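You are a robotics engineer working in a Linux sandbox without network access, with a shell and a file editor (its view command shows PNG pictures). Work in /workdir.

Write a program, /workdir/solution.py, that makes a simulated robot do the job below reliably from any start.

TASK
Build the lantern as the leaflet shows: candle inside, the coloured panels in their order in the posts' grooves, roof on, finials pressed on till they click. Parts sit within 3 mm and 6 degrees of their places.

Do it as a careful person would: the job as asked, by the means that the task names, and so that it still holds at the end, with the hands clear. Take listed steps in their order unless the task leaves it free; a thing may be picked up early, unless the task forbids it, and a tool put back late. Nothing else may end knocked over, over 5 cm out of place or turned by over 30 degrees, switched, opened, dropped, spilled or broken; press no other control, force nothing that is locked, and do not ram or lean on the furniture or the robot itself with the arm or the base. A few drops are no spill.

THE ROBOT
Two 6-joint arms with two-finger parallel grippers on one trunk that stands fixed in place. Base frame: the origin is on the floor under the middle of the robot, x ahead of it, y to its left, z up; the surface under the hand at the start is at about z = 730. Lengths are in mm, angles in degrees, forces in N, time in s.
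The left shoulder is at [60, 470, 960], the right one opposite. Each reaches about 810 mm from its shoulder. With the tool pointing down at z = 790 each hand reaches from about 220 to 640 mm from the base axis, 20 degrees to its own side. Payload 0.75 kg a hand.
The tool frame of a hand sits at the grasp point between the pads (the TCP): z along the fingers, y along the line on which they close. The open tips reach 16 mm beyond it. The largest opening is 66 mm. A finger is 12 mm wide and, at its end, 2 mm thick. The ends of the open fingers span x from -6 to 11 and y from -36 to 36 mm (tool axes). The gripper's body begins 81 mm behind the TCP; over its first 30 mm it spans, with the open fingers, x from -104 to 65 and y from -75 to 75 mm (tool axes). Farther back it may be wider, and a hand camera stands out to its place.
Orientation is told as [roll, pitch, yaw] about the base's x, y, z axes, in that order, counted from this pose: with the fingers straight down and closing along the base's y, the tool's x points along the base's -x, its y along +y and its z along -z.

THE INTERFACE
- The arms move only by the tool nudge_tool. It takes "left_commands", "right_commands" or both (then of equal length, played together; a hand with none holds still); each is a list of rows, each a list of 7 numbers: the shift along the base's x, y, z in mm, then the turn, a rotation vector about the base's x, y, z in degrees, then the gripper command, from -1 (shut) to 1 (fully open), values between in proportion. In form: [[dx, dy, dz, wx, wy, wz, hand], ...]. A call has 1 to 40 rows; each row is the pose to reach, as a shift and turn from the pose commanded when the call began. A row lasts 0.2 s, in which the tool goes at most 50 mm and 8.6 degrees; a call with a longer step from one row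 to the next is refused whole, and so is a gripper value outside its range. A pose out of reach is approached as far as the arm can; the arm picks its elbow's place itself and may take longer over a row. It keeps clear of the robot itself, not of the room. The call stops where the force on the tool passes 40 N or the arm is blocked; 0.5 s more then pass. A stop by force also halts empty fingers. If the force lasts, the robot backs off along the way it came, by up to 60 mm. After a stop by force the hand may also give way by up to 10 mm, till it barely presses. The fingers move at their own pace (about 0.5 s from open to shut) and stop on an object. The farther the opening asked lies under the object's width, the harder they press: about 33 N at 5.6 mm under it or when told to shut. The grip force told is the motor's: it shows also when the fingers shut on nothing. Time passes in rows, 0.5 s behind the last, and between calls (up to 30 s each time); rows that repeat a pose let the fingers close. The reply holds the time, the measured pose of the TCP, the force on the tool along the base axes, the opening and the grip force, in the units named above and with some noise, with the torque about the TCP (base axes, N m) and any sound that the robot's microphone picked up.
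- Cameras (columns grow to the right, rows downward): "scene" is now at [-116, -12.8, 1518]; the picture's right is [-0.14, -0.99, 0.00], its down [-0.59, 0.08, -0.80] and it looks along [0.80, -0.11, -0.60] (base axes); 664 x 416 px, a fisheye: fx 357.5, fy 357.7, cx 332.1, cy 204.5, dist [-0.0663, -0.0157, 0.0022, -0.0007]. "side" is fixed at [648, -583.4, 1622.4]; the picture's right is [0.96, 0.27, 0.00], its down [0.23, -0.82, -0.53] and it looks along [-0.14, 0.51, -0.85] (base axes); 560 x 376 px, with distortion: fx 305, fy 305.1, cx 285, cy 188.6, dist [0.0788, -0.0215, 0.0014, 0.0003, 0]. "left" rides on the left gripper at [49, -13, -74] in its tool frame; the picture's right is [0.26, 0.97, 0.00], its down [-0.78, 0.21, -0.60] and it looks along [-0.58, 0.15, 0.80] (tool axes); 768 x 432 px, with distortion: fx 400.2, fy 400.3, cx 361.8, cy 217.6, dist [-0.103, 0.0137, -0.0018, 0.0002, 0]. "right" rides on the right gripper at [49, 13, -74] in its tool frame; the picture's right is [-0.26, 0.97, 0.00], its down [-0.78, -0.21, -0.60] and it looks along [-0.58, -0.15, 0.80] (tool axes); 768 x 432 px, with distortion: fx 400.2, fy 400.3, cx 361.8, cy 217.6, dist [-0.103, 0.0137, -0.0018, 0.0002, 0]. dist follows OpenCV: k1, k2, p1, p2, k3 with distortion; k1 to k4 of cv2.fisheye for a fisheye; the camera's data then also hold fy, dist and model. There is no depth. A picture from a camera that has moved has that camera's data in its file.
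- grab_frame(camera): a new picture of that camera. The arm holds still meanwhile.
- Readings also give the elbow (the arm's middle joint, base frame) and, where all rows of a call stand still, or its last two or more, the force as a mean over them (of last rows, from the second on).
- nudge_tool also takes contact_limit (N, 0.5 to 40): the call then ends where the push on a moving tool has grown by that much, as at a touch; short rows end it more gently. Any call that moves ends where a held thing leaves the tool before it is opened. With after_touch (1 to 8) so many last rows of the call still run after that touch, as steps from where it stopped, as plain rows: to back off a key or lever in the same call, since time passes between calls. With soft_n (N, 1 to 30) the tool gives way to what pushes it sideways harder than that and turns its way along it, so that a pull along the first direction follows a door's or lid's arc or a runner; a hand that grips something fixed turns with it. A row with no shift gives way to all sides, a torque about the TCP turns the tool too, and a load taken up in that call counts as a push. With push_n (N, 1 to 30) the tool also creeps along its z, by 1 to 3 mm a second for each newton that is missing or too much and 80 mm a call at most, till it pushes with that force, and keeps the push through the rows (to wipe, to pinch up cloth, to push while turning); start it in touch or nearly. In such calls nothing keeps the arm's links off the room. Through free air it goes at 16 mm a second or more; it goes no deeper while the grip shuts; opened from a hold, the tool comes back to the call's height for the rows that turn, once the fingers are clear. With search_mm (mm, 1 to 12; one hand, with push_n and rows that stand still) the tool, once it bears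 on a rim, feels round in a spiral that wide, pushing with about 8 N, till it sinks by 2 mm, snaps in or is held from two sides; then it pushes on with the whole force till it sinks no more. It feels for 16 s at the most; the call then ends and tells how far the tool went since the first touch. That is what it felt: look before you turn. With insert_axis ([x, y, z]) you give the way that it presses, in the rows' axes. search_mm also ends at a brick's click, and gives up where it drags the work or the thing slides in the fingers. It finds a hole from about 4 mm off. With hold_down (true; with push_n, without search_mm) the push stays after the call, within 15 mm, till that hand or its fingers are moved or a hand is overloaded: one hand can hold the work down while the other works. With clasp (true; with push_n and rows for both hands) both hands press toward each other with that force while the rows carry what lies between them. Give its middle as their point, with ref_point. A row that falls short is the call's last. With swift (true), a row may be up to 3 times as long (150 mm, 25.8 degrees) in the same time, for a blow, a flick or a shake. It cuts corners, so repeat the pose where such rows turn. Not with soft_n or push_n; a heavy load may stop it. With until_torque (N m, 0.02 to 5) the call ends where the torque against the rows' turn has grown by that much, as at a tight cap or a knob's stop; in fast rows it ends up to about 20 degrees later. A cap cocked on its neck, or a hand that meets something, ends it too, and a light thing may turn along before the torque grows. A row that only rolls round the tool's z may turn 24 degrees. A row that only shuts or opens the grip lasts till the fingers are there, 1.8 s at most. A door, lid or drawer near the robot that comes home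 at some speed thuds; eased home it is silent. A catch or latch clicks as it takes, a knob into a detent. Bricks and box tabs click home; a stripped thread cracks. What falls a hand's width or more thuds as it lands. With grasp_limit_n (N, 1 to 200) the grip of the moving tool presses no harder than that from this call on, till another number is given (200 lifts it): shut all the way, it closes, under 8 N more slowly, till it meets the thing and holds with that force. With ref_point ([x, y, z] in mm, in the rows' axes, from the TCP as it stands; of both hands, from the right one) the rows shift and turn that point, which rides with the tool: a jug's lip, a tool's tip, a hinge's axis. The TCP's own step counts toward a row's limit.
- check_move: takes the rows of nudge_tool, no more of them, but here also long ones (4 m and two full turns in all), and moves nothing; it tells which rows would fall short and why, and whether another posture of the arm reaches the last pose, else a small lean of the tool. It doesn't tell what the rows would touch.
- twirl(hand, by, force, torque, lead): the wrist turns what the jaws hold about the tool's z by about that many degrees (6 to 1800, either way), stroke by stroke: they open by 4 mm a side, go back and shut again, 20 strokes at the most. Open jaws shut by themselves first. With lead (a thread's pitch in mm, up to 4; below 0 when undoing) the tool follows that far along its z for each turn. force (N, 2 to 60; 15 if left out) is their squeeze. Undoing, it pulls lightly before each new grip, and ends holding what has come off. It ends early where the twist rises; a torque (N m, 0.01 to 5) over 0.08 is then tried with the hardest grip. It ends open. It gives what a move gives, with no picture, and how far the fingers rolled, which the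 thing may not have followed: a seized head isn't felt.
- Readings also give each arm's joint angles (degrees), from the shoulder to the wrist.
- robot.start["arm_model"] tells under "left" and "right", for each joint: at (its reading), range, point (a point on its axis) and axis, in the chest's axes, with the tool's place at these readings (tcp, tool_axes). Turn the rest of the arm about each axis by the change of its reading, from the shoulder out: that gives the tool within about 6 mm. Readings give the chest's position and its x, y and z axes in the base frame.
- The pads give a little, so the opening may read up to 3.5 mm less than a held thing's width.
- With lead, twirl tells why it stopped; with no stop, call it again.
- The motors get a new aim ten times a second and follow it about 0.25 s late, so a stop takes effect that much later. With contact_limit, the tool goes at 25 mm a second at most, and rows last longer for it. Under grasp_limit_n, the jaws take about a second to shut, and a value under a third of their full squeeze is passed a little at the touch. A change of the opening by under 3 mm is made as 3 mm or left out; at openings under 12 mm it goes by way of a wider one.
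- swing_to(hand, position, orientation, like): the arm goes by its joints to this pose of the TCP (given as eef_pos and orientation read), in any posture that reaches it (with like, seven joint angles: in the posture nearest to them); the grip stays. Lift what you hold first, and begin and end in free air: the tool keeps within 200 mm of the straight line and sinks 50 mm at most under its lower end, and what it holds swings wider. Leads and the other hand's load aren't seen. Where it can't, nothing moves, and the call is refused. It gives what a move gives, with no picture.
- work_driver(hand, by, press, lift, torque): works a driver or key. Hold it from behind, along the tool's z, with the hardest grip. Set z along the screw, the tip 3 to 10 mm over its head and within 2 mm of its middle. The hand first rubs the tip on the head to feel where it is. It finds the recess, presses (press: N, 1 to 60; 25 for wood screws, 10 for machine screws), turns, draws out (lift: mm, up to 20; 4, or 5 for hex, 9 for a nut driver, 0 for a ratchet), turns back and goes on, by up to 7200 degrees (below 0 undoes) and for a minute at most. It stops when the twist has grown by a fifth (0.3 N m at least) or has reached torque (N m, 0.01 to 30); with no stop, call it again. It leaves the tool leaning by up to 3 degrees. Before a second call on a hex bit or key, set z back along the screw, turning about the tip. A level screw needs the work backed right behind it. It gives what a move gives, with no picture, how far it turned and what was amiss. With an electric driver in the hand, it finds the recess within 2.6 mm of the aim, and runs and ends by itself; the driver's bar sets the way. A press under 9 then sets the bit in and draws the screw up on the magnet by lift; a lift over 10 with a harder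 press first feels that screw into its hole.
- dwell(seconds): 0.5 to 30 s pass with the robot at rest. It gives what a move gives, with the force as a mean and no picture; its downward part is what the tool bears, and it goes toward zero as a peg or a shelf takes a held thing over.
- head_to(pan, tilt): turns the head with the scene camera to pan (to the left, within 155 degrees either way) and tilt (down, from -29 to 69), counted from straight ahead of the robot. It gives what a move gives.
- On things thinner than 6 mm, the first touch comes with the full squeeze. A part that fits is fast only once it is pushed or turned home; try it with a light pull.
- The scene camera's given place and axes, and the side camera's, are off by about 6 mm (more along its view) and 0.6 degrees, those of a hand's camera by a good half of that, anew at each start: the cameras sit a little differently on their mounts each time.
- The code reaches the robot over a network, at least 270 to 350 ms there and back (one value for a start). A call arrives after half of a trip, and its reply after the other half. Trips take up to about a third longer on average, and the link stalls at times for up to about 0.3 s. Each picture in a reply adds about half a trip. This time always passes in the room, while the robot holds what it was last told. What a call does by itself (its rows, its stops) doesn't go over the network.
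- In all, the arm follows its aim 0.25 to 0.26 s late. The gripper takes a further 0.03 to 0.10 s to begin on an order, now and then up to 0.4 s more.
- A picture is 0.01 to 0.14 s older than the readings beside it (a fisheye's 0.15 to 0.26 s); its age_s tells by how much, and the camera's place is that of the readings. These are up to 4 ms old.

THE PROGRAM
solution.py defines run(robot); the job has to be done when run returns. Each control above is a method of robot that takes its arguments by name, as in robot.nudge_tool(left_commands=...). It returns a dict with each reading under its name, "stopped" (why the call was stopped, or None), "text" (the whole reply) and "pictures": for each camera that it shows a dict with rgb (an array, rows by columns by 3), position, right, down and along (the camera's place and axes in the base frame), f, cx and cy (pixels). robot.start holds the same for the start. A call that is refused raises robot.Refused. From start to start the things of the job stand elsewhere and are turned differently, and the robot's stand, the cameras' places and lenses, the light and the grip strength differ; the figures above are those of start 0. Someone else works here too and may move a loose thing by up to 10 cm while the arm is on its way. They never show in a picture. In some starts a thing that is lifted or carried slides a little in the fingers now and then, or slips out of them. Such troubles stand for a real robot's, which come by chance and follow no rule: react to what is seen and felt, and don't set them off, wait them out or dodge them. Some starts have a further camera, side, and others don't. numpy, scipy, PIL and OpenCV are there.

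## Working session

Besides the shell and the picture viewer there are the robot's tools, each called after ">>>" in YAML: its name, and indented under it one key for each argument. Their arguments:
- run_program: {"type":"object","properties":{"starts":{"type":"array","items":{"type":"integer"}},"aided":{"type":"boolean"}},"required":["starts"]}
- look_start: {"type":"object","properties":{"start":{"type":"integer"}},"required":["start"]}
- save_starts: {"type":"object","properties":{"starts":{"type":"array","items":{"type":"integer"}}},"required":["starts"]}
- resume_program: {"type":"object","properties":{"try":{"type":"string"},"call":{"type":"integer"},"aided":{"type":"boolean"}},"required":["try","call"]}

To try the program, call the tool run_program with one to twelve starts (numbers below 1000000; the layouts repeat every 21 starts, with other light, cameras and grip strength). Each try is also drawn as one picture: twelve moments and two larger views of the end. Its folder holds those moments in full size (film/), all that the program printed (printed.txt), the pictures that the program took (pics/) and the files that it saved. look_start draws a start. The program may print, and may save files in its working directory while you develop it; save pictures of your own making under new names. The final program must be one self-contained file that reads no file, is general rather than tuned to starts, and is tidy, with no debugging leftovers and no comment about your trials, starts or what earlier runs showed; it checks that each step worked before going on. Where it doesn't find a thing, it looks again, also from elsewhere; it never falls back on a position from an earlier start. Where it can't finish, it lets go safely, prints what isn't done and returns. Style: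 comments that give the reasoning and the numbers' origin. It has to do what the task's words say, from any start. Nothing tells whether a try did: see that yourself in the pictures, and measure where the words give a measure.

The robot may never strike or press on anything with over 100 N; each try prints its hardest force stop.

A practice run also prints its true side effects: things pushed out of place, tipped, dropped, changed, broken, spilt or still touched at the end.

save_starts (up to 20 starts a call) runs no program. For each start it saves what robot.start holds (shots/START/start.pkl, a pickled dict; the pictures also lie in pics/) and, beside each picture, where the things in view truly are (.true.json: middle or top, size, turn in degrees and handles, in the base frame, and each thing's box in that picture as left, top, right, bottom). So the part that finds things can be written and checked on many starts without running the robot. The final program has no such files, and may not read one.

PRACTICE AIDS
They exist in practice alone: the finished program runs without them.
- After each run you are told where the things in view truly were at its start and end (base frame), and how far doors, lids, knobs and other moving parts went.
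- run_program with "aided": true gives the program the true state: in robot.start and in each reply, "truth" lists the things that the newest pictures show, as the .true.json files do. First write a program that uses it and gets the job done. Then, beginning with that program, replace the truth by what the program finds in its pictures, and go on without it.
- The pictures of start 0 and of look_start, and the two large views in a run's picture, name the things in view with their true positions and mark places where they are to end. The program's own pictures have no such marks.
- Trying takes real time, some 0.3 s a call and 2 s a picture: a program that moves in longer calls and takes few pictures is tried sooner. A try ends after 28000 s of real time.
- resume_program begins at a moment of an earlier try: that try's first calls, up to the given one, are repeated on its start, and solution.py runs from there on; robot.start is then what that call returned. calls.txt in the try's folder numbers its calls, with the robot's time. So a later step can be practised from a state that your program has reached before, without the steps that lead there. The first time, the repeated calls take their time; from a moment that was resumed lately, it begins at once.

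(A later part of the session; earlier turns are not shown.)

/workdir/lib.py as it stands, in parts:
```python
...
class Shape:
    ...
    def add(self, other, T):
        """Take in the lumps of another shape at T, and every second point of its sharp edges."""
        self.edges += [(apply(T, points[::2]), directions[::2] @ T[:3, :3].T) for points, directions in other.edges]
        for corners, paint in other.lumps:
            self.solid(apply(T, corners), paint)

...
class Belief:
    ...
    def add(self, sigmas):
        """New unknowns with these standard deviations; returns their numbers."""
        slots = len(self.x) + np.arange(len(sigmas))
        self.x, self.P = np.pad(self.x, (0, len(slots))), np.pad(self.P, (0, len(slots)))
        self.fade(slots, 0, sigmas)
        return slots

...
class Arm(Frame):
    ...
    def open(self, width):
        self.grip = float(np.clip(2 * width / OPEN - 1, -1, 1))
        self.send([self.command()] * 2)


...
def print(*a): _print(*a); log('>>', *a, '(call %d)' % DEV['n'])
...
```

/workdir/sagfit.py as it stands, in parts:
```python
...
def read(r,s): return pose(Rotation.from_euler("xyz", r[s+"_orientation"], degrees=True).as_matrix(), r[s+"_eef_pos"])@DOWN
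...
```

```bash
cd /workdir && ls runs | tail -8; cat lg.sh; cat show.py; cat dev.py | head -120
```

```text
044_start177
044_start178
045_start180
045_start181
045_start182
045_start183
045_start184
045_start185
#!/bin/bash
# lg.sh RUN [from-regex] [n]: compact log
f=$(ls -d runs/$1*)/dev.txt
grep -v '^   \(steer\|peck\|rub\)' $f | awk -v pat="${2:-.}" '$0~pat{p=1} p' | grep -v "${4:-^$}" | head -${3:-60} | cut -c1-165
"show.py run i j k ... [-b x0,y0,x1,y1] [-k scale] [-n cols] [-r raw]"
import sys,glob,pickle,numpy as np,cv2
from tl import sheet
def load(run): return pickle.load(open(glob.glob(f'/workdir/runs/{run}*/log.pkl')[0],'rb'))
def rgb(p): return cv2.imdecode(p['png'],1)
def draw(p,i='',k=1,box=None,raw=False,gamma=.7,exp=True):
    im=rgb(p); h,w=im.shape[:2]; hand=p['cam'][0]!='scene'
    f=(lambda uv:[w-1,h-1]-uv) if hand else (lambda uv:uv)
    if hand: im=im[::-1,::-1]
    if box=='auto':
        U=np.vstack([f(d['uv']) for d in p['fits'] if d['name']!='fingers']); box=(*np.maximum(U.min(0)-20,0).astype(int),*np.minimum(U.max(0)+20,[w,h]).astype(int))
    box=box or (0,0,w,h)
    im=cv2.resize((255*(im[box[1]:box[3],box[0]:box[2]]/255.)**gamma).astype(np.uint8),None,fx=k,fy=k,interpolation=cv2.INTER_CUBIC if k>=1 else cv2.INTER_AREA)
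    for d in [] if raw else p['fits']:
        for key,c in ([('uv0',(0,120,255))] if exp and not d['ok'] else [])+[('uv',(0,255,0) if d['ok'] else (255,0,0))]:
            for u,v in (f(d[key])-box[:2]+.5)*k: cv2.circle(im,(int(u*16),int(v*16)),10,c,-1,cv2.LINE_AA,4)
    cv2.putText(im,f"{i} c{p['n']} {p['cam'][0]}",(4,14),0,.5,(0,255,255)); return im
if __name__=='__main__':
    import argparse; a=argparse.ArgumentParser(); a.add_argument('run'); a.add_argument('i',nargs='+',type=int); a.add_argument('-b'); a.add_argument('-k',type=float,default=1); a.add_argument('-n',type=int,default=2); a.add_argument('-r',action='store_true'); a.add_argument('-o',default='a'); a=a.parse_args()
    P=load(a.run)['pics']; box=a.b if a.b in(None,'auto') else tuple(map(int,a.b.split(',')))
    sheet([draw(P[i],i,a.k,box,a.r) for i in a.i],min(a.n,len(a.i)),f'/workdir/v/{a.o}.png')
# ===== development hooks (not part of the final program) =====
import pickle, time, traceback, re, io, sys
np.set_printoptions(suppress=True, linewidth=200, precision=2)
DEV = dict(calls=[], pics=[], marks=[], truth={}, n=0, lines=[], job=None, shapes={}, keep=[])
def log(*a): DEV['lines'].append(' '.join(map(str, a)))
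_print = print
def print(*a): _print(*a); log('>>', *a, '(call %d)' % DEV['n'])
def strip(r): return {k: v for k, v in r.items() if k not in ('pictures', 'text', 'arm_model')}
class Recorder:
    def __init__(s, robot):
        s._r = robot; s.start = robot.start; s.Refused = robot.Refused; s.note(robot.start)
    def note(s, r):
        if r.get('truth'): DEV['truth'] = r['truth']
    def __getattr__(s, name):
        def call(**kw):
            DEV['n'] += 1
            if DEV['n'] > DEV.get('limit', 2600): raise SystemExit('watchdog')
            r = getattr(s._r, name)(**kw); s.note(r)
            DEV['calls'].append(dict(n=DEV['n'], name=name, kw=kw, r=strip(r)))
            if name == 'grab_frame': DEV['raw'] = r['pictures'][kw['camera']]; DEV['rawtruth'] = r.get('truth')
            if r.get('heard') or r.get('stopped'): log('   [call %d]' % DEV['n'], 'heard', r.get('heard'), 'stopped', r.get('stopped'))
            return r
        return call
KINDS = 'BASE HOLDER CANDLE POST PANEL ROOF FINIAL ASTRIDE'.split()
SPOTS = np.array(list(itertools.product(range(DECK_FRONT, FAR, 4), range(-560, 420, 4), [0.0])))
class _Pk(pickle.Pickler):
    def persistent_id(s, o):
        if isinstance(o, Recorder): return 'robot'
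        if isinstance(o, np.ndarray) and o.ndim == 3 and o.dtype == np.uint8: return 'rgb'
        if isinstance(o, type) and globals().get(o.__name__) is o and o.__module__ == Rig.__module__: return ('class', o.__name__)
        if isinstance(o, np.ndarray) and o.ndim == 2 and len(o) > 9000 and o.shape[1] == 3: return 'spots'
        if isinstance(o, Shape): return ('shape', DEV['shapes'].get(id(o)))
        if isinstance(o, Kind): return ('kind', [k for k in KINDS if globals()[k] is o][0])
class _Un(pickle.Unpickler):
    def persistent_load(s, k):
        if k == 'robot': return s.robot
        if k == 'rgb': return None
        if k == 'spots': return SPOTS
        return None if k[1] is None else eval(re.sub(r'post_shape.*', 'post_shape()', k[1]))
    def find_class(s, m, n): return globals()[n] if n in globals() and not m.startswith(('numpy', 'builtins', 'collections')) else super().find_class(m, n)
for _n in [n for n in list(globals()) if n.endswith('_shape') and n != 'hand_shape']:
    @functools.lru_cache(None)
    def _w(*a, _f=globals()[_n], _n=_n, **k):
        s = _f(*a, **k); DEV['shapes'][id(s)] = '%s(*%r, **%r)' % (_n, a, k); DEV['keep'].append(s); return s
    globals()[_n] = _w
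def freeze(o):
    import zlib; f = io.BytesIO(); _Pk(f).dump(o); return zlib.compress(f.getvalue(), 1)
def thaw(b, robot=None):
    import zlib; u = _Un(io.BytesIO(zlib.decompress(b) if b[:1] == b'x' else b)); u.robot = robot; return u.load()
def _hook():
    see, match0 = Rig.measure, match
    def logged(self, v):
        if hasattr(v, 'log') or DEV.get('raw') is None: return v
        raw = DEV['raw']
        v.log = dict(n=DEV['n'], i=len(DEV['pics']), state=freeze(self), png=cv2.imencode('.png', raw['rgb'])[1], meta={k: x for k, x in raw.items() if k != 'rgb'}, fits=[], truth=DEV.get('rawtruth'),
                     cam=[n for n, c in (('left', self.left.camera), ('right', self.right.camera)) if c is v.camera] or ['scene'])
        DEV['pics'].append(v.log); return v
    for n in 'picture', 'overview': setattr(Rig, n, lambda self, *a, _f=getattr(Rig, n), **k: logged(self, _f(self, *a, **k)))
    def match2(view, shape, expected, spread, *a, **k):
        t = time.process_time(); r = match0(view, shape, expected, spread, *a, **k)
        DEV['last'] = dict(expected=expected, spread=spread, T=r[0], info=r[1], found=r[2], surprise=r[3], more=r[4:], dt=time.process_time() - t,
            uv0=view.pixels(apply(expected, view.edges(shape, expected)[0])).astype(np.float32), uv=view.pixels(apply(r[0], view.edges(shape, r[0])[0])).astype(np.float32))
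        return r
    def see2(self, view, frame, *a, **k):
        logged(self, view); DEV['last'] = None; r = see(self, view, frame, *a, **k); d = DEV['last']; name = getattr(frame, 'name', 'whole' if frame is self.whole else 'fingers'); i = view.log['i'] if hasattr(view, 'log') else -1
        if d and hasattr(view, 'log'): view.log['fits'].append(dict(d, name=name, ok=r))
        if d: log('   pic %d %s: %s found %.2f surprise %.1f n %d move %s %s' % (i, name, r, d['found'], d['surprise'], len(d['uv']), untwist(inv(d['expected']) @ d['T']).round(1), np.round(d['more'], 2) if d['more'] else ''))
        else: log('   pic %d %s: not in view' % (i, name))
        return r
    Rig.measure = see2; globals()['match'] = match2
    def reporting(n, f):
        def g(self, *a, **k):
            r = f(self, *a, **k)
            log('  ', n, 'off', offset(self.goal(), self.part.world()).round(1), 'h %.1f a %.1f' % (self.height(), self.aside()), 'F', self.arm.force, 'call', DEV['n']); return r
        return g
    for n in 'look', 'steer', 'rub', 'peck', 'watch': setattr(Fitting, n, reporting(n, getattr(Fitting, n)))
    plan, nxt, holds, press0, grip0 = Job.plan, Job.next_step, Seat.holds, press, grip
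    def plan2(self, parts, seats):
        t = time.process_time(); part, seat, arm, grasp, spin = r = plan(self, parts, seats)
        log('  plan', part.name, part.at().round(), '->', seat.place()[:3, 3].round(), arm.side, 'lean %.0f' % tilt(grasp @ DOWN), 'pads', (grasp @ PADS)[:3, 3].round(), 'yaws', round(heading(-(part.world() @ grasp)[:3, 0])), round(heading(-(seat.place() @ turn(z=spin) @ grasp)[:3, 0])), '%.1fs' % (time.process_time() - t)); return r
    def nxt2(self):
        r = nxt(self); f = getattr(r, 'func', r); text = f.__name__ + ' ' + (self.fitting.part.name if self.fitting else r.args[0][0].name if hasattr(r, 'args') else '') if r else 'done'
        if not DEV['marks'] or DEV['marks'][-1]['n'] != DEV['n']: mark(self, text)
        return r
    def holds2(self, part): log('  RESULT', part.name, np.round(self.error(part), 1)); return holds(self, part)
    def press2(rig, finial):
        n = len(DEV['calls']); press0(rig, finial); C = [c['r'] for c in DEV['calls'][n:] if c['name'] == 'nudge_tool']
        F = [max(c['left_contact_force'][2], c['right_contact_force'][2]) for c in C]; log('  PRESS', np.round(F[-18:]).astype(int), 'clicks', rig.clicks); DEV.setdefault('press', []).append(round(max(F)))
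    def grip2(rig, arm, part, grasp):
        try: grip0(rig, arm, part, grasp)
        finally: log('  grip', arm.opening, rig.reply[arm.side + '_finger_force'], 'call', DEV['n'])
    best0, place0, grooves0 = Search.best, Search.place, read_grooves
    def best2(self, p): r = best0(self, p); DEV['score'] = DEV.get('score', []) + [(p.name, round(float(r[0]), 2))]; return r
    def against(p):
        T = [t for t in DEV['truth'] if t['name'].endswith(p.name)]
        if not T: return p.at().round()
        t = min(T, key=lambda t: norm(p.at()[:2] - t['centre'][:2])); return '%s err %s yaw %.0f true %s tilt %s' % (p.at().round(), (p.at(*p.shape.middle()) - t['centre']).round(), heading(p.world()[:3, 0]), t.get('yaw'), t.get('tilt'))
    def place2(self, parts):
        DEV['score'] = []; lost = [p for p in parts if p.lost]; place0(self, parts)
        for p in lost: log('  SEARCH pic', len(DEV['pics']) - 1, p.name, 'lost' if p.lost else against(p), [s for n, s in DEV['score'] if n == p.name])
    def grooves2(rig, p): grooves0(rig, p); log('  GROOVES', against(p))
    Search.best, Search.place = best2, place2; globals()['read_grooves'] = grooves2
    Job.plan, Job.next_step, Seat.holds = plan2, nxt2, holds2; globals().update(press=press2, grip=grip2)
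_hook()
def mark(job, text):
    f = job.fitting; rest = {k: v for k, v in vars(job).items() if k not in ('seats', 'fitting')}
    state = freeze((rest, [s.part for s in job.seats], f and (f.arm, f.part, job.seats.index(f.seat), f.spin)))
    DEV['marks'].append(dict(n=DEV['n'], text=text, state=state)); log('== call %d t %.0f: %s' % (DEV['n'], job.rig.reply['time'], text))
def revive(m, robot=None):
    rest, parts, f = thaw(m['state'], robot); job = Job.__new__(Job); vars(job).update(rest); job.seats = lantern(job.base)
    for s, p in zip(job.seats, parts): s.part = p
    job.fitting = f and Fitting(job.rig, f[0], f[1], job.seats[f[2]], f[3]); return job
def resume(robot, folder, n):
    job = revive([m for m in pickle.load(open('/workdir/runs/%s/log.pkl' % folder, 'rb'))['marks'] if m['n'] == n][-1], robot)
    DEV['n'] = n; job.rig.reply = robot.start
    for arm in job.rig.arms: arm.refresh()
    return job
FROM = None; _run = run
def run(robot):
    t = time.process_time(); robot = Recorder(robot)
```

```bash
cd /workdir && grep -n -A25 "DROP blue" runs/045_start180/dev.txt | cut -c1-220 | head -60; ls runs/045_start180
```

```text
436:  DROP blue panel [ 509. -278.  832.] tilt 4
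437->> Trouble: the blue panel is not where it was (call 387)
438-== call 387 t 711: set_in blue panel
439-== call 390 t 717: take blue panel
440-  SEARCH pic 90 blue panel lost [-1.0]
441-   pic 90 blue panel: False found 0.46 surprise 5.4 n 305 move [  0.7 -14.6   4.6  10.3  -0.8   1. ] 
442-  EXAMINED blue panel [ 504. -277.  791.] tilt 3 [([483.0, -275.0, 802.0], 28, -90.0)]
443->> Trouble: the blue panel is not where it was (call 393)
444-== call 393 t 724: take blue panel
445-  SEARCH pic 91 blue panel lost [-1.0]
446-  SEARCH pic 92 blue panel lost [-1.0]
447-  SEARCH pic 93 blue panel lost [-1.0]
448-  SEARCH pic 94 blue panel lost [-1.0]
449-  SEARCH pic 95 blue panel lost [-1.0]
450-  SEARCH pic 96 blue panel lost [-1.0]
451-  SEARCH pic 97 blue panel lost [-1.0]
452-  SEARCH pic 98 blue panel lost [-1.0]
453-  SEARCH pic 99 blue panel lost [-1.0]
454-  SEARCH pic 100 blue panel lost [-1.0]
455-  SEARCH pic 101 blue panel lost [-1.0]
456-  SEARCH pic 102 blue panel lost [-1.0]
457-  SEARCH pic 103 blue panel lost [-1.0]
458->> Trouble: the blue panel is nowhere to be seen (call 424)
459-== call 424 t 780: take blue panel
460-  SEARCH pic 104 blue panel lost [-1.0]
461-  SEARCH pic 105 blue panel lost [-1.0]
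calls.txt
dev.txt
film
film.png
log.pkl
pics
printed.txt
solution.py
```

```bash
cd /workdir && grep -n -A12 "DROP blue" runs/045_start183/dev.txt | cut -c1-220 | head -30; python3 show.py 045_start180 90 91 92 93 -k 0.9
```

```text
403:  DROP blue panel [ 493. -273.  817.] tilt 2
404->> Trouble: the blue panel is not where it was (call 358)
405-== call 358 t 635: set_in blue panel
406-== call 361 t 640: take blue panel
407-  SEARCH pic 84 blue panel lost [-1.0]
408-   pic 84 blue panel: False found 0.35 surprise 5.1 n 274 move [ -2.6 -12.4  -3.1  11.    1.    0.5] 
409-  EXAMINED blue panel [ 490. -273.  792.] tilt 2 [([466.0, -271.0, 802.0], 27, -90.0)]
410->> Trouble: the blue panel is not where it was (call 364)
411-== call 364 t 646: take blue panel
412-  SEARCH pic 85 blue panel lost [-1.0]
413-  SEARCH pic 86 blue panel lost [-1.0]
414-  SEARCH pic 87 blue panel lost [-1.0]
415-  SEARCH pic 88 blue panel lost [-1.0]
```

View /workdir/v/a.png

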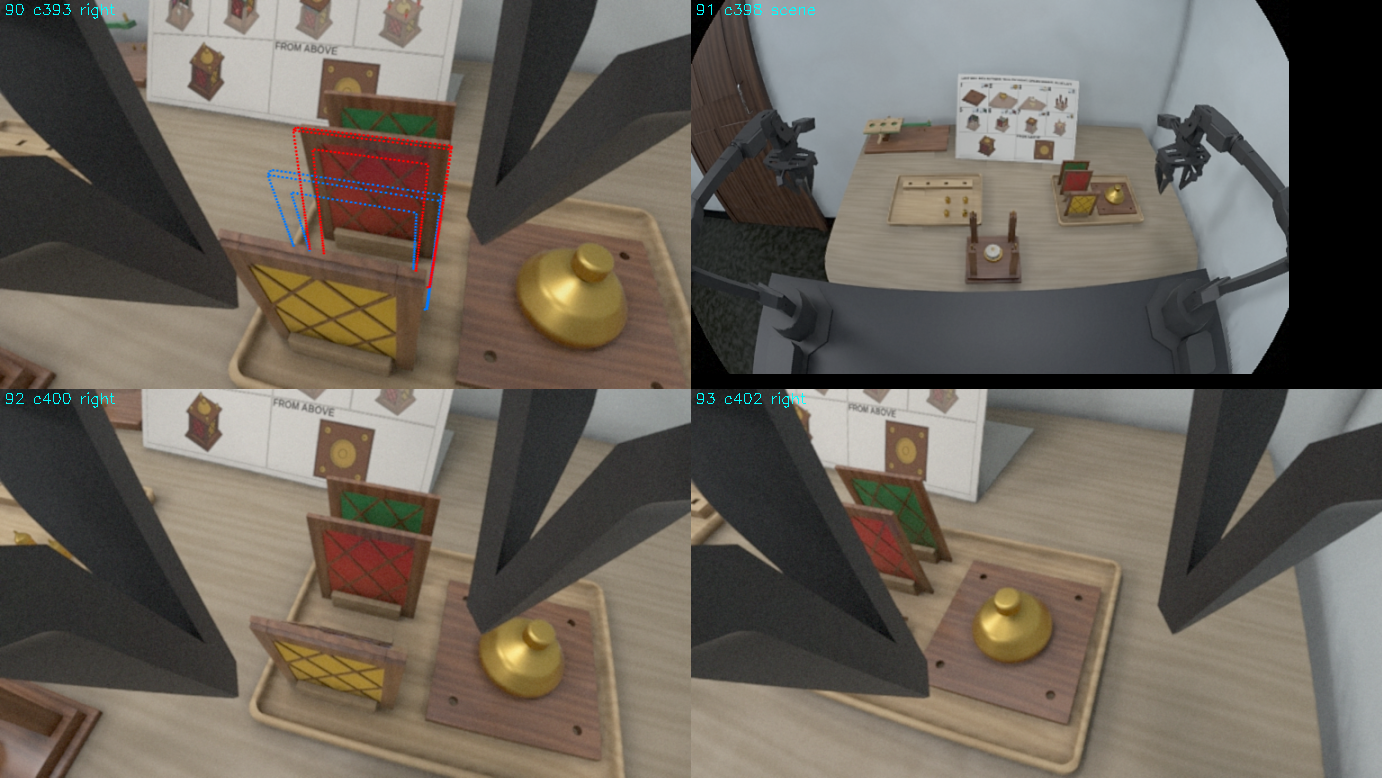

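```bash
cd /workdir && cat src/p3_vision.py src/p4_belief.py
```

```text
# ---------------------------------------------------------------------------
# Pictures
# ---------------------------------------------------------------------------

# Brightness and two colour differences; the latter are stressed because shading leaves them alone.
CHANNELS = np.array([[1 / 3, 1 / 3, 1 / 3], [2, -2, 0], [0, 1.5, -1.5]], np.float32)
EDGE_NOISE = 0.3   # px: the error of a whole edge's place, however many points lie on it


class View:
    """One picture with its lens."""

    def __init__(self, picture):
        self.rgb = picture["rgb"]
        self.size = np.array(self.rgb.shape[1::-1])
        self.focal = np.array([picture["f"], picture.get("fy", picture["f"])])
        self.centre = np.array([picture["cx"], picture["cy"]])
        self.dist, self.fisheye = np.array(picture["dist"], float), picture["model"] == "fisheye"
        axes = np.stack([picture["right"], picture["down"], picture["along"]], 1)
        self.told = pose(Rotation.from_matrix(axes).as_matrix(), picture["position"])
        smooth = cv2.GaussianBlur(self.rgb.astype(np.float32), (0, 0), 0.6)
        # The lens blurs light, not grey values, so edges lie right only with the gamma undone.
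        self.light = 255 * (smooth / 255) ** 2.2
        self.logs = np.log(smooth + 8) @ CHANNELS.T
        self.cover = []   # (shape, pose in the camera's frame) of all that may hide something
        self.ridges = {}

    def pixels(self, X):
        xy = X[..., :2] / np.maximum(X[..., 2:], 1e-3)
        r2, k = (xy ** 2).sum(-1, keepdims=True), self.dist
        if self.fisheye:
            r = np.sqrt(r2) + 1e-9
            t = np.arctan(r)
            xy = xy / r * t * (1 + t ** 2 * (k[0] + t ** 2 * (k[1] + t ** 2 * (k[2] + t ** 2 * k[3]))))
        else:
            r2 = np.minimum(r2, 2.5)   # the polynomial means nothing far outside the picture
            p = k[[3, 2]]
            xy = xy * (1 + r2 * (k[0] + r2 * (k[1] + r2 * k[4])) + 2 * np.clip(xy, -2, 2) @ p[:, None]) + r2 * p
        return xy * self.focal + self.centre

    def shows(self, shape, T, points):
        """Which points of a shape at T are inside the picture and not hidden."""
        X = apply(T, points)
        uv = self.pixels(X)
        ok = (X[:, 2] > 15) & (uv > 3).all(1) & (uv < self.size - 4).all(1)
        for other, where in [(shape, T)] + self.cover:
            ok[ok] = ~other.hides(inv(where)[:3, 3], apply(inv(where), X[ok]))
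        return ok

    def edges(self, shape, T):
        points, directions, number = shape.outline(inv(T)[:3, 3])
        ok = self.shows(shape, T, points)
        return points[ok], directions[ok], number[ok]

    def project(self, T, points, directions):
        """Edge points' pixels, the edges' normals there, and the pixels' change with a twist of T."""
        X = apply(T, points)
        uv = self.pixels(X)
        G = np.stack([self.pixels(X + 0.01 * T[:3, k]) - uv for k in range(3)], -1) * 100
        along = np.einsum("nij,nj->ni", G, directions)
        normals = along[:, ::-1] * (-1, 1) / (norm(along, axis=1, keepdims=True) + 1e-9)
        return uv, normals, np.concatenate([G, np.cross(points[:, None], G) * DEG], -1)

    def nearest_edges(self, uv, normals, reach):
        """How far along its normal each point has an edge of the picture, and how clear that is (0 to 1)."""
        d = np.arange(-reach - 2, reach + 2.01, 0.5)
        profile = 0
        for along in range(-2, 3):
            at = (uv + along * normals[:, ::-1] * (1, -1))[:, None] + d[:, None] * normals[:, None]
            profile += cv2.remap(self.light, at.astype(np.float32), None, cv2.INTER_LINEAR,
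                                 borderMode=cv2.BORDER_REPLICATE) / 5
        level = 2.2 * profile.mean(1, keepdims=True) + 6
        d, g = d[2:-2], norm((profile[:, 4:] - profile[:, :-4]) / level @ CHANNELS.T, axis=2)
        peak = np.zeros(g.shape, bool)
        peak[:, 1:-1] = (g[:, 1:-1] >= g[:, :-2]) & (g[:, 1:-1] > g[:, 2:])
        i = np.arange(len(g))
        k = np.argmax(peak * np.minimum(g, 0.5) * np.exp(-(d / reach) ** 2), 1).clip(1, len(d) - 2)
        a, b, c = g[i, k - 1], g[i, k], g[i, k + 1]
        clear = peak[i, k] * np.clip((b - 0.04) / 0.12, 0, 1)
        return np.where(clear > 0, d[k] + 0.25 * (a - c) / np.minimum(a - 2 * b + c, -1e-6), 0), clear

    def ridge_maps(self, blur):
        """Edge strength (0 to 1) for eight directions, widened by blur pixels."""
        if blur not in self.ridges:
            if blur:
                maps = [cv2.GaussianBlur(cv2.dilate(m, np.ones((blur + 1, blur + 1))), (0, 0), blur / 2)
                        for m in self.ridge_maps(0)]
            else:
                gx, gy = (cv2.Sobel(cv2.GaussianBlur(self.logs, (0, 0), 0.8), cv2.CV_32F, *o) / 4 for o in ((1, 0), (0, 1)))
                across = [norm(gx * np.float32(np.cos(a)) + gy * np.float32(np.sin(a)), axis=2) for a in np.arange(8) * np.pi / 8]
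                maps = [np.maximum(across[k] - across[k - 4], 0) for k in range(8)]
                maps = [m / (m + 0.1) for m in maps]
            self.ridges[blur] = np.array(maps)
        return self.ridges[blur]

    def sample(self, maps, layers, uv):
        u, v = (np.clip(np.rint(uv[..., k]).astype(int), 0, self.size[k] - 1) for k in (0, 1))
        return maps[layers, v, u]


def thinned(count, most):
    return np.linspace(0, count - 1, min(count, most)).astype(int)


def guesses(view, shape, T, spread):
    """A few poses near T (covariance spread) at which the outline lies on edges of the picture.

    Thousands are drawn, and the best bred on ever sharper edge maps."""
    points, directions, _ = view.edges(shape, T)
    if len(points) < 10:
        return [T]
    some = thinned(len(points), 160)
    uv, normals, G = view.project(T, points[some], directions[some])
    layers = np.rint(np.arctan2(normals[:, 1], normals[:, 0]) * 8 / np.pi).astype(int) % 8
    root = np.linalg.cholesky(spread)
    _, sway, axes = np.linalg.svd(G.reshape(-1, 6) @ root / np.sqrt(len(uv)), full_matrices=False)
    if sway[0] < 0.7:
        return [T]
    root, dice = root @ axes.T, np.random.default_rng(0)
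    moves = (G @ root).reshape(-1, 6).T.astype(np.float32)
    z = 1.4 * dice.standard_normal((int(np.clip(60 * np.prod(1 + sway / 2), 1000, 16000)), 6))
    for blur in (8, 4, 2, 0)[0 if sway[0] > 15 else 1 if sway[0] > 4 else 2:]:
        at = uv + (z.astype(np.float32) @ moves).reshape(len(z), -1, 2)
        score = view.sample(view.ridge_maps(blur), layers, at).mean(1) - 0.002 * (z ** 2).sum(1)
        best, z = [], z[np.argsort(-score)[:1500]]
        while len(z) and len(best) < (40 if blur else 3):
            best.append(z[0])
            z = z[norm((z - z[0]) * sway, axis=1) > 1.5 + blur / 2]
        z = np.repeat(best, 100, 0) + dice.standard_normal((100 * len(best), 6)) * np.minimum(0.5 * blur / sway, 0.7)
    return [T @ twist(root @ z) for z in best]


def mixup(uv, normals):
    """How far an edge may seem off because a parallel one runs within 3.5 px of it."""
    across, along = (n @ uv.T - (n * uv).sum(1, keepdims=True) for n in (normals, normals[:, ::-1] * (1, -1)))
    beside = (np.abs(across) < 3.5) & (np.abs(along) < 5) & (np.abs(normals @ normals.T) > 0.97)
    return np.abs(across * beside).max(1) / 2


def fit(view, shape, T, expected, spread):
    """Pull the outline at T onto the picture's edges, against the spring of the expected pose.

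    Returns the pose, the information that the edges give on it, and the share of them found."""
    spring = block_diag(np.linalg.inv(spread), EDGE_NOISE ** -2)
    for reach in 4, 3, 2, 1.5:
        points, directions, number = view.edges(shape, T)
        if len(points) < 10:
            return T, 0 * spread, 0.0
        uv, normals, G = view.project(T, points, directions)
        gap, clear = view.nearest_edges(uv, normals, reach)
        # A seventh unknown lets the whole outline swell, as bright things do. Without it, a small
        # part's size in the picture would seem to tell its distance far better than it does.
        outward = uv - uv.mean(0)
        J = np.c_[np.einsum("ni,nij->nj", normals, G), (normals * outward).sum(1) / (norm(outward, axis=1) + 1)]
        # The points of one edge err together, so an edge counts as three at most.
        weight = clear / np.maximum(np.bincount(number)[number] / 3, 2) / (EDGE_NOISE ** 2 + mixup(uv, normals) ** 2)
        stretch, x = np.r_[untwist(inv(expected) @ T), 0], np.zeros(7)
        for width in reach, reach / 2, 0.8, 0.8:
            w = weight / (1 + ((gap - J @ x) / width) ** 2) ** 2
            H = J.T @ (J * w[:, None])
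            x = np.linalg.solve(H + spring, J.T @ (w * gap) - spring @ stretch)
        T = T @ twist(x)
    information = H[:6, :6] - np.outer(H[:6, 6], H[:6, 6]) / (H + spring)[6, 6]
    return T, information, float(np.mean(np.minimum(2 * clear, 1) * (np.abs(gap - J @ x) < 0.9)))


def match(view, shape, expected, spread):
    """The best fit near the expected pose, and its distance from it in standard deviations."""
    fits = []
    for guess in guesses(view, shape, expected, spread):
        T, information, found = fit(view, shape, guess, expected, spread)
        x = untwist(inv(expected) @ T)
        fits.append((T, information, found, np.sqrt(x @ np.linalg.solve(spread, x))))
    return max(fits, key=lambda f: f[2] - 0.003 * f[3] ** 2)


# ---------------------------------------------------------------------------
# What is believed about arms, cameras and parts: one Kalman filter over all
# their errors, so that every picture of a part also calibrates the arm.
# ---------------------------------------------------------------------------

class Belief:
    def __init__(self):
        self.x, self.P = np.zeros(0), np.zeros((0, 0))

    def add(self, sigmas):
        """New unknowns with these standard deviations; returns their numbers."""
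        slots = len(self.x) + np.arange(len(sigmas))
        self.x, self.P = np.pad(self.x, (0, len(slots))), np.pad(self.P, (0, len(slots)))
        self.fade(slots, 0, sigmas)
        return slots

    def fade(self, slots, keep, sigmas):
        """Keep a share of what is known about the slots, and add fresh doubt."""
        self.x[slots] *= keep
        self.P[slots] *= keep
        self.P[:, slots] *= keep
        self.P[slots, slots] += np.square(sigmas)

    def relative(self, a, b):
        """The pose of frame b in frame a, its Jacobian over the unknowns, and its covariance."""
        T, J = inv(a.world()) @ b.world(), np.zeros((6, len(self.x)))
        for i in set(a.chain()) | set(b.chain()):
            self.x[i] += 1e-3
            J[:, i] = untwist(inv(T) @ inv(a.world()) @ b.world()) * 1e3
            self.x[i] -= 1e-3
        return T, J, J @ self.P @ J.T + 1e-6 * np.eye(6)

    def update(self, J, spread, correction, information):
        """Take in a fit that moved a relative pose by correction."""
        PJ = self.P @ J.T
        self.x += PJ @ np.linalg.solve(spread, correction)
        self.P -= PJ @ np.linalg.solve(np.eye(6) + information @ spread, information) @ PJ.T
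        self.P = (self.P + self.P.T) / 2


class Frame:
    """A pose on a parent frame (None: the robot's base frame), with an unknown error."""

    def __init__(self, belief, parent=None, nominal=None, sigmas=(0,) * 6):
        self.belief, self.parent = belief, parent
        self.nominal = np.eye(4) if nominal is None else nominal
        self.slots = belief.add(sigmas)

    def local(self):
        return self.nominal @ twist(self.belief.x[self.slots])

    def world(self):
        return self.parent.world() @ self.local() if self.parent else self.local()

    def chain(self):
        return [*self.slots, *(self.parent.chain() if self.parent else ())]

    def put(self, parent, local, sigmas, about=np.eye(4)):
        """Start afresh from this pose on this parent."""
        self.parent, self.nominal = parent, local
        self.belief.fade(self.slots, 0, np.zeros(6))
        self.doubt(sigmas, about)

    def doubt(self, sigmas, about=np.eye(4)):
        self.belief.P[np.ix_(self.slots, self.slots)] += covariance(sigmas, about)

    def spin(self, angle):
        """Turn the frame about its own z, and keep what is known of its errors."""
        belief, slots, R = self.belief, self.slots, turn(z=angle)
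        A = block_diag(R[:3, :3], R[:3, :3])
        belief.x[slots] = belief.x[slots] @ A
        belief.P[:, slots] = belief.P[:, slots] @ A
        belief.P[slots] = A.T @ belief.P[slots]
        self.nominal = self.nominal @ R


# The play of a part in its seat, as standard deviations. Its weight keeps it upright, unless it is pushed.
SEATED, PUSHED = np.array([0.6, 0.6, 0.3, 0.25, 0.25, 2]), np.array([0.6, 0.6, 0.3, 1.3, 1.3, 2])


class Part(Frame):
    def __init__(self, belief, name, kind, shape):
        super().__init__(belief)
        self.name, self.kind, self.shape = name, kind, shape
        self.lost = True
        self.searches = 0     # how often it has been sought
        self.fallen = False   # whether it may lie any way up
        self.guessed = True   # whether its turn is; that of a post doesn't show from afar

    def known(self):
        """Whether its place is known, and that of the part it sits on."""
        return not (self.lost or isinstance(self.parent, Part) and self.parent.lost)

    def at(self, x=0, y=0, z=0):
        return apply(self.world(), (x, y, z))

    def jostle(self):
        """A touch may have moved it in its seat, though never far from there."""
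        self.belief.fade(self.slots, 0.85, np.sqrt(1 - 0.85 ** 2) * PUSHED)

    def right_itself(self):
        self.belief.fade(self.slots[3:5], 0, SEATED[3:5])


# ---------------------------------------------------------------------------
# The arms
# ---------------------------------------------------------------------------

# Half the dead band that friction gives each joint, from slow sweeps to and fro.
# Taken a fifth too small, since too much makes corrections overshoot.
PLAY = np.array([0.14, 0.95, 0.2, 0.04, 0.1, 0.12])
SAG = np.array([0, 1.7, 0, 0, 0, 0])   # the shoulder hangs under its command, in step with its lever; fitted to long moves
# How the true pose differs from the one read: the joints' zeros, their flex under the
# hand's weight, a fixed rest, and a rest that wanders as the arm moves.
ZEROS, FLEX = (1.5, 1.5, 1.5, 4, 2, 3), (0, 0.3, 0.3, 0.5, 0.5, 0)
FIXED, WANDER = (3, 3, 3, 0.7, 0.7, 0.7), np.array([0.7, 0.7, 0.7, 0.2, 0.2, 0.2])
EYE = np.array([48.5, -12.9, -74])    # the left camera in its tool's frame, from its pictures' data; the right mirrors it
MOUNT = 3, 3, 3.5, 0.35, 0.35, 0.35   # how far a hand camera may sit off that, as the task gives it
OPEN = 66


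class Arm(Frame):
    def __init__(self, rig, side):
        super().__init__(rig.belief, sigmas=(*ZEROS, *FLEX, *FIXED, *WANDER))
        self.rig, self.side, self.sign = rig, side, 1 if side == "left" else -1
        self.q = None
        self.refresh()
        self.aim = self.q.copy()    # the joint angles last commanded
        self.lag = np.zeros(6)      # where each joint stands in its dead band
        self.grip = 1.0
        told = View(rig.reply["pictures"][side]).told
        self.camera = Frame(rig.belief, self, pose((inv(self.read) @ told)[:3, :3], EYE * (1, self.sign, 1)), MOUNT)
        # The readings lie a millimetre or two off the camera's data, always the same way in the base frame.
        self.bias = shift(*offset(told, self.read @ self.camera.nominal)[:3])
        self.mounted = False        # whether the camera's place has been measured against the fingers

    def refresh(self, read=None):
        reply, before = self.rig.reply, self.q
        R = Rotation.from_euler("xyz", reply[self.side + "_orientation"], degrees=True).as_matrix()
        self.read = pose(R, reply[self.side + "_eef_pos"]) @ DOWN if read is None else read
        self.opening, self.force = reply[self.side + "_opening"], np.array(reply[self.side + "_contact_force"])
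        self.q = inverse(self.read, self.sign)
        self.levers = levers(self.q, self.sign)
        if before is not None:
            self.lag = np.clip(self.lag - (self.q - before), -PLAY, PLAY)   # at rest, joints creep toward their commands
            keep = np.exp(-norm(self.q - before) / 30)
            self.belief.fade(self.slots[18:], keep, WANDER * np.sqrt(1 - keep ** 2))

    def truly(self, q, loads):
        x = self.belief.x[self.slots]
        return moved(forward(q + x[:6] + x[6:12] * loads, self.sign)[0], x[12:18] + x[18:])

    def local(self):
        return self.truly(self.q, self.levers)

    def to_read(self, goal):
        """The pose that will be read when the tool truly is at goal."""
        T = goal
        for _ in range(4):
            q = inverse(T, self.sign)
            T = forward(q, self.sign)[0] @ inv(self.truly(q, levers(q, self.sign))) @ goal
        return T

    def command(self):
        return forward(self.aim, self.sign)[0]

    def send(self, aims, again=2):
        """Command these poses in turn, in rows that keep under the limits of 50 mm and 8.6 degrees.

        Tells whether all were carried out."""
        poses = [self.command()]
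        for T in aims:
            last = poses[-1]
            d = offset(last, T)
            n = int(max(norm(d[:3]) / 45, norm(d[3:]) / 8)) + 1
            poses += [moved(last, d * (k + 1) / n) for k in range(n)]
        for k in range(0, len(poses) - 1, 40):
            rows = [[*map(float, offset(poses[k], T)), self.grip] for T in poses[k + 1:k + 41]]
            self.rig.call("nudge_tool", **{self.side + "_commands": rows})
            self.aim = inverse(poses[k + len(rows)], self.sign)
            if stopped := self.rig.reply["stopped"]:
                self.aim, self.lag = self.q.copy(), np.zeros(6)
                # Fingers that only leaned on a thing are also stopped when it leaves them; they go on.
                harmless = "left the tool" in stopped and not self.rig.borne(self)
                rest = poses[np.argmin([norm(offset(self.read, T)) for T in poses]):]
                return harmless and again > 0 and self.send(rest, again - 1)
            if any("out of reach" in reading for reading in self.rig.reply):   # the call ended at that row
                self.hang()
                return False
        return True

    def aim_for(self, q, lag):
        return q + SAG * levers(q, self.sign) + lag

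    def hang(self):
        """The robot doesn't tell its command, but while nothing holds the hand up, that follows from the reading."""
        self.aim = self.aim_for(self.q, self.lag)

    def drive(self, path, touching=False):
        """Go through these joint angles, one a row, each joint's command leading by its dead band.

        If the hand touches something, the first row takes the load off."""
        if not touching:
            self.hang()
        lag, aims = self.lag, []
        for k, (a, b) in enumerate(zip([self.q] + path, path)):
            lag = np.clip(lag + (b - a) / 0.1 * PLAY, -PLAY, PLAY)
            aims += [self.aim_for(a, lag)] * (k == 0) + [self.aim_for(b, lag)]
        if not self.send([forward(q, self.sign)[0] for q in aims]):
            raise Trouble(f"the {self.side} arm fell short ({self.rig.reply['stopped'] or 'out of reach'})")
        self.lag = lag

    def follow(self, goal, speed=10, touching=False):
        """Go straight to this true pose, speed mm a row."""
        self.drive([inverse(T, self.sign) for T in tween(self.read, self.to_read(goal), speed)], touching)

    def step(self, d):
        """Shift and turn the command by d, and keep track of the dead bands."""
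        q, aim, lag = self.q, self.aim, self.lag
        if self.send(tween(self.command(), moved(self.command(), d), 5)):
            went = self.q - q
            lag = np.clip(lag + self.aim - aim - went, -PLAY, PLAY)
            self.lag = np.where(np.abs(went) > 0.25, np.sign(went) * PLAY, lag)

    def correct(self, error, point=None, slack=0.6):
        """One step that moves a point riding with the tool by error, a few mm or degrees.

        Turns come in jumps of half a degree, so the tool is only turned when it is off by slack."""
        J, at_point = jacobian(self.q, self.sign), jacobian(self.q, self.sign, point)
        for axes in 3, 6:
            d = np.zeros(6)
            for _ in range(150):
                push = self.lag + np.linalg.solve(J, d)
                rest = error - at_point @ (push - np.clip(push, -PLAY, PLAY))
                d[:axes] += 0.5 * rest[:axes]
            if norm(rest[3:]) < slack and norm(rest[:3]) < 0.3:
                break
        # The dead bands make 20 mm at most; near full stretch the sum above may run away.
        self.step(d if norm(d - error) < 30 else error)

    def settle(self, goal, within=1.0, tip=np.eye(4)):
        """Correct by the readings till the frame tip of the tool is at goal, or something holds it up."""
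        for _ in range(5):
            error = offset(self.world() @ tip, goal)
            landed = error[2] < -3 and self.force[2] > 10   # friction alone reads less than that upward
            if landed or norm(error[:3]) < within and norm(error[3:]) < 0.8:
                break
            self.correct(error, (self.read @ tip)[:3, 3], 0.8)

    def open(self, width):
        self.grip = float(np.clip(2 * width / OPEN - 1, -1, 1))
        self.send([self.command()] * 2)


def tween(A, B, speed):
    """Poses on the straight way after A up to B, about speed mm apart."""
    d = offset(A, B)
    n = int(max(norm(d[:3]), 4 * norm(d[3:])) / speed) + 1
    return [moved(A, d * (k + 1) / n) for k in range(n)]
```

```bash
cd /workdir && cat src/p5_rig.py; ls src; cat src/p0* 2>/dev/null; awk 'length>120{print FILENAME": "FNR": "length}' src/p*.py; python3 -m pyflakes src/p1_geometry.py 2>&1 | head -3
```

```text
# ---------------------------------------------------------------------------
# The robot with what it knows: looking, and getting about without touching
# ---------------------------------------------------------------------------

TABLE = 730
LOW = TABLE + 22   # trays and racks reach about this high; they are not mapped, but kept above
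FAR, SIDE = 660, 620   # the work lies within these; beyond stand walls and the leaflet, which leans back
DECK_FRONT, DECK_TOP = 168, 840   # the slab that carries the arms
DECK = Shape(50).box((-400, DECK_FRONT), (-600, 600), (700, DECK_TOP), PLAIN)


class Rig:
    def __init__(self, robot):
        self.robot, self.reply, self.belief = robot, robot.start, Belief()
        self.left, self.right = self.arms = [Arm(self, "left"), Arm(self, "right")]
        self.head = Frame(self.belief, sigmas=(4, 4, 7, 0.4, 0.4, 0.4))   # the scene camera, as the task gives it
        self.parts = []
        self.whole = Frame(self.belief)   # a part with all that sits on it, taken as one thing
        # Where a part may stand, 4 mm apart. The first overview cuts this down to the table.
        self.spots = np.array(list(itertools.product(range(DECK_FRONT, FAR, 4), range(-SIDE, SIDE, 4), [0.0])))
        self.surveyed = False
        self.calls = 0
        self.clicks = 0   # catches heard to take, less those heard to let go

    def call(self, control, **arguments):
        self.reply, self.calls = getattr(self.robot, control)(**arguments), self.calls + 1
        heard = str(self.reply.get("heard"))
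        self.clicks += heard.count("snap") + heard.count("click") - heard.count("pop")
        for arm in self.arms:
            arm.refresh()

    def other(self, arm):
        return self.right if arm is self.left else self.left

    def borne(self, frame):
        """The parts in this hand, or on this part."""
        return [part for part in self.parts if part.parent is frame]

    def bodies(self, but=()):
        """Shapes and frames of both hands and of all parts whose places are known."""
        hands = [(hand_shape(round(arm.opening)), arm) for arm in self.arms]
        return [(s, f) for s, f in hands + [(p.shape, p) for p in self.parts if p.known()] if f not in but]

    def whole_shape(self, part):
        shape = Shape(3)
        for piece in [part] + self.borne(part):
            shape.add(piece.shape, inv(part.world()) @ piece.world())
        return shape

    # -- looking

    def picture(self, arm):
        view = View(self.robot.grab_frame(camera=arm.side)["pictures"][arm.side])
        arm.refresh(arm.bias @ view.told @ inv(arm.camera.nominal))   # it may have crept since the last reading
        view.camera = arm.camera
        if not arm.mounted and arm.opening > OPEN - 3:
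            self.cover(view, arm)
            arm.mounted = self.measure(view, arm, finger_edges(arm.opening), 0.5)
        return view

    def overview(self, pan=0):
        self.call("head_to", pan=pan, tilt=46)
        view = View(self.robot.grab_frame(camera="scene")["pictures"]["scene"])
        view.camera, self.head.nominal = self.head, view.told
        return view

    def cover(self, view, *frames):
        """Tell the view what may hide these frames' shapes."""
        eye = inv(view.camera.world())
        view.cover = [(s, eye @ f.world()) for s, f in self.bodies(frames)] + [(DECK, eye)]

    def measure(self, view, frame, shape, least):
        """Fit a shape in the picture and learn from it, if at least this share of its edges is found."""
        if len(view.edges(shape, inv(view.camera.world()) @ frame.world())[0]) < 20:
            return None
        expected, J, spread = self.belief.relative(view.camera, frame)
        T, information, found, surprise = match(view, shape, expected, spread)
        if found < least or surprise > 5:
            return False
        self.belief.update(J, spread, untwist(inv(expected) @ T), information)
        return True

    def see(self, view, part, least=0.5):
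        """Measure a part: True if it is there, False if not, None if it is out of sight.

        A strip of the base is easy to mistake, the lantern as a whole is not; so that is fitted
        first. Its parts have play, so it tells the base's place only to a millimetre."""
        seen = None
        if self.borne(part):
            self.whole.put(part, np.eye(4), (1, 1, 0.5, 0.5, 0.5, 0.7))
            self.cover(view, part, *self.borne(part))
            if not (seen := self.measure(view, self.whole, self.whole_shape(part), least)):
                return seen
        self.cover(view, part)
        alone = self.measure(view, part, part.shape, least)
        return seen or alone

    def seek(self, views, part, wider, about=np.eye(4)):
        """The same over several pictures. A part that fits in none is sought again with more doubt."""
        seen = {self.see(view, part) for view in views} - {None}
        if seen == {False}:
            before = self.belief.P.copy()
            part.doubt(wider, about)
            seen = {self.see(view, part, least=0.6) for view in views} - {None}
            if True not in seen:
                self.belief.P = before
        return max(seen, default=None)

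    def face(self, arm, points, distance, lean, liking, subjects=()):
        """Bring the open hand to a place from which the points are in plain sight.

        liking(yaw) ranks the directions; distance and lean are kept as well as may be."""
        points = np.atleast_2d(points)
        eye, room = arm.camera.local()[:3, 3], Room(self, arm, OPEN)
        # The ray that passes between the fingertips, where the picture is widest.
        ray = unit((-0.47, -eye[1] / 100, 0.88))
        cover = [(s, inv(f.world())) for s, f in self.bodies([arm, *subjects])] + [(DECK, np.eye(4))]
        options = itertools.product(range(-180, 180, 15), range(-10, 55, 10), range(distance, distance + 161, 40))
        best = np.inf, None
        for cost, yaw, tip, far in sorted((liking(y) + abs(t - lean) / 30 + (f - distance) / 80, y, t, f) for y, t, f in options):
            if cost > best[0]:
                break
            T = hand_pose((0, 0, 0), yaw, tip)
            T = shift(*points.mean(0) - apply(T, eye + far * ray)) @ T
            if reachable(T, arm.sign, 12) and room.left(T) > 25:
                cost += 4 * np.any([s.hides(apply(W @ T, eye), apply(W, points)) for s, W in cover], 0).mean()
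                if cost < best[0] and route(room, arm, T)[0] > 0.8:
                    best = cost, T
        if best[1] is None:
            raise Trouble(f"the {arm.side} hand has no place to look from")
        self.travel(arm, best[1], OPEN)

    # -- getting about

    def travel(self, arm, goal, opening=None):
        """Go to a pose in free air, and have the fingers this far open there."""
        if opening and opening < arm.opening - 3:
            arm.open(opening)
        room = Room(self, arm, arm.opening)
        for _ in range(8):   # fingers that are still among the parts rise straight out
            left, up = room.left(arm.world()), shift(z=20) @ arm.world()
            if left >= 8 or room.left(up) < left - 2 or not reachable(up, arm.sign):
                break
            arm.follow(up, 5, touching=True)
        ease, path = route(room, arm, goal)
        if ease < 0.4:
            raise Trouble(f"the {arm.side} hand has no free way")
        first, last = arm.q - inverse(arm.world(), arm.sign), inverse(arm.to_read(goal), arm.sign) - path[-1]
        arm.drive([q + first + (last - first) * (k + 1) / len(path) for k, q in enumerate(path)])
        arm.hang()
        if opening and opening > arm.opening + 3:
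            arm.open(opening)

    def rest(self, *arms):
        for arm in arms:
            if norm(arm.world()[:3, 3] - rest_pose(arm)[:3, 3]) > 30:
                self.travel(arm, rest_pose(arm))


def rest_pose(arm):
    """Beside the work and above all parts, out of the head camera's way."""
    return hand_pose((305, 420 * arm.sign, 1030), -10 * arm.sign)


def raised(T, height, sign):
    """T lifted to this height at least, and drawn toward the shoulder as far as its reach demands."""
    T = shift(z=max(0, height - T[2, 3])) @ T
    w = wrist(T) - shoulder(sign)
    most = np.sqrt(max((REACH - 10) ** 2 - w[2] ** 2, 0))
    return shift(*unit(w[:2]) * min(0, most - norm(w[:2]))) @ T


def route(room, arm, goal):
    """The simplest roomy way, or else the least tight: its share of the room wanted, and its joint angles."""
    start, outward = arm.world(), shift(y=130 * arm.sign)
    ends = [(T[:3, 3], room.left(T)) for T in (start, goal)]
    detours = [], [outward @ start], [outward @ goal], [outward @ start, outward @ goal], [rest_pose(arm)]
    best = -np.inf, None
    for via, height in itertools.product(detours, (0, 860, 920, 980, 1040, 1100)):
        stops = [start] + [raised(T, height, arm.sign) for T in [start] + via + [goal]] + [goal]
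        path, ease = joint_path([inverse(T, arm.sign) for T in stops], arm.sign), 1
        for q in path:
            T = forward(q, arm.sign)[0]
            # On its way the arm trails by a centimetre or two; near the ends there may be less room.
            wanted = np.clip(min(left - 3 + 0.15 * norm(T[:3, 3] - p) for p, left in ends), 2, 25)
            leaning = min(JOINT_LOW[1], arm.q[1]) - q[1]
            ease = min(ease, room.left(T) / wanted, 2 - leaning / 3)
            if ease < best[0]:
                break
        if ease == 1:
            return ease, path
        if ease > best[0] + 0.04:
            best = ease, path
    return best


def joint_path(stops, sign):
    """Joint angles through the stops, in steps of 30 mm or 6 degrees at most."""
    path = []
    for a, b in zip(stops, stops[1:]):
        d = offset(forward(a, sign)[0], forward(b, sign)[0])
        n = int(np.ceil(max(norm(d[:3]) / 30, norm(d[3:]) / 6, np.abs(b - a).max() / 7) - 1e-3))
        path += [a + (b - a) * (k + 1) / n for k in range(n)]
    return path or stops[-1:]


class Room:
    """Tells how far a hand, with what it holds, would be from everything else."""

    def __init__(self, rig, arm, opening, ignore=(), hands=True):
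        held = rig.borne(arm)
        self.own = [(hand_shape(round(opening)), np.eye(4))] + [(p.shape, p.local()) for p in held if p not in ignore]
        others = rig.bodies([arm, *held, *ignore] + ([] if hands else rig.arms))
        self.cloud = np.vstack([np.zeros((0, 3))] + [apply(f.world(), s.cloud()) for s, f in others])
        self.wrist = wrist(rig.other(arm).world()) if hands else np.full(3, np.inf)
        # The robot keeps off its deck by where it reads its hand to be, so that has to be clear as well.
        self.deck = (DECK_FRONT, DECK_TOP + 20) + np.maximum(offset(arm.read, arm.world())[[0, 2]], 0)
        self.side = max(SIDE, abs(arm.world()[1, 3]) + 150)   # a hand may be parked farther out

    def left(self, T, floor=LOW):
        room = min(norm(wrist(T) - self.wrist) - 140, self.side - abs(wrist(T)[1]))
        for shape, local in self.own:
            x, y, z = apply(T @ local, shape.corners).T
            room = min(room, shape.distance(apply(inv(T @ local), self.cloud)), z.min() - floor + 10,
                       np.maximum(x - self.deck[0], z - self.deck[1]).min(), (FAR + (z - TABLE) / 2 - x).min(),
                       self.side - np.abs(y).max())
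        return room


p1_geometry.py
p2_shapes.py
p3_vision.py
p4_belief.py
p5_rig.py
p6_skills.py
p7_search.py
p8_job.py
src/p2_shapes.py: 82: 123
src/p2_shapes.py: 99: 126
src/p2_shapes.py: 147: 122
src/p2_shapes.py: 188: 131
src/p3_vision.py: 89: 124
src/p3_vision.py: 90: 130
src/p4_belief.py: 112: 123
src/p4_belief.py: 117: 122
src/p4_belief.py: 145: 121
src/p5_rig.py: 120: 130
src/p6_skills.py: 235: 124
src/p6_skills.py: 313: 123
src/p6_skills.py: 393: 123
src/p7_search.py: 33: 124
src/p7_search.py: 106: 130
src/p7_search.py: 117: 121
src/p7_search.py: 224: 121
src/p7_search.py: 230: 121
src/p8_job.py: 132: 122
python3.13: No module named pyflakes
```

```bash
cd /workdir && cp -r src bak/src_045 && cat ed.py && python3 - <<'E'
import ast,glob,re
src=''.join(open(f).read() for f in sorted(glob.glob('src/p*.py')))
t=ast.parse(src)
defs=set()
for n in ast.walk(t):
    if isinstance(n,(ast.FunctionDef,ast.ClassDef)): defs.add(n.name)
    if isinstance(n,ast.Name) and isinstance(n.ctx,ast.Store): defs.add(n.id)
    if isinstance(n,ast.Attribute) and isinstance(n.ctx,ast.Store): defs.add(n.attr)
    if isinstance(n,ast.arg): defs.add(n.arg)
used=set()
for n in ast.walk(t):
    if isinstance(n,ast.Name) and isinstance(n.ctx,ast.Load): used.add(n.id)
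    if isinstance(n,ast.Attribute) and isinstance(n.ctx,ast.Load): used.add(n.attr)
print(sorted(defs-used))
print(re.findall(r'(?i).*\b(?:trial|run \d|start \d|truth|earlier|debug).*',src))
E
```

```text
def sub(f,a,b):
    f=f if '/' in f or f=='dev.py' else 'src/'+[g for g in __import__('os').listdir('src') if g.startswith(f)][0]
    s=open(f).read(); assert s.count(a)==1,(f,a,s.count(a)); open(f,'w').write(s.replace(a,b))
def cut(f,a,b,new):
    f='src/'+[g for g in __import__('os').listdir('src') if g.startswith(f)][0]
    s=open(f).read(); assert s.count(a)==1,(f,a); i=s.index(a); j=s.index(b,i+1) if b else len(s); open(f,'w').write(s[:i]+new+s[j:])
['_', 'run']
['        view, trials = rig.picture(arm), []', '            trials.append((score, angle + untwist(inv(expected) @ T)[5]))', '        score, angle = max(trials)', '        if score > 0.55 and all(s < score - 0.08 for s, a in trials if np.cos((a - angle) * DEG) < np.cos(7 * DEG)):']
```

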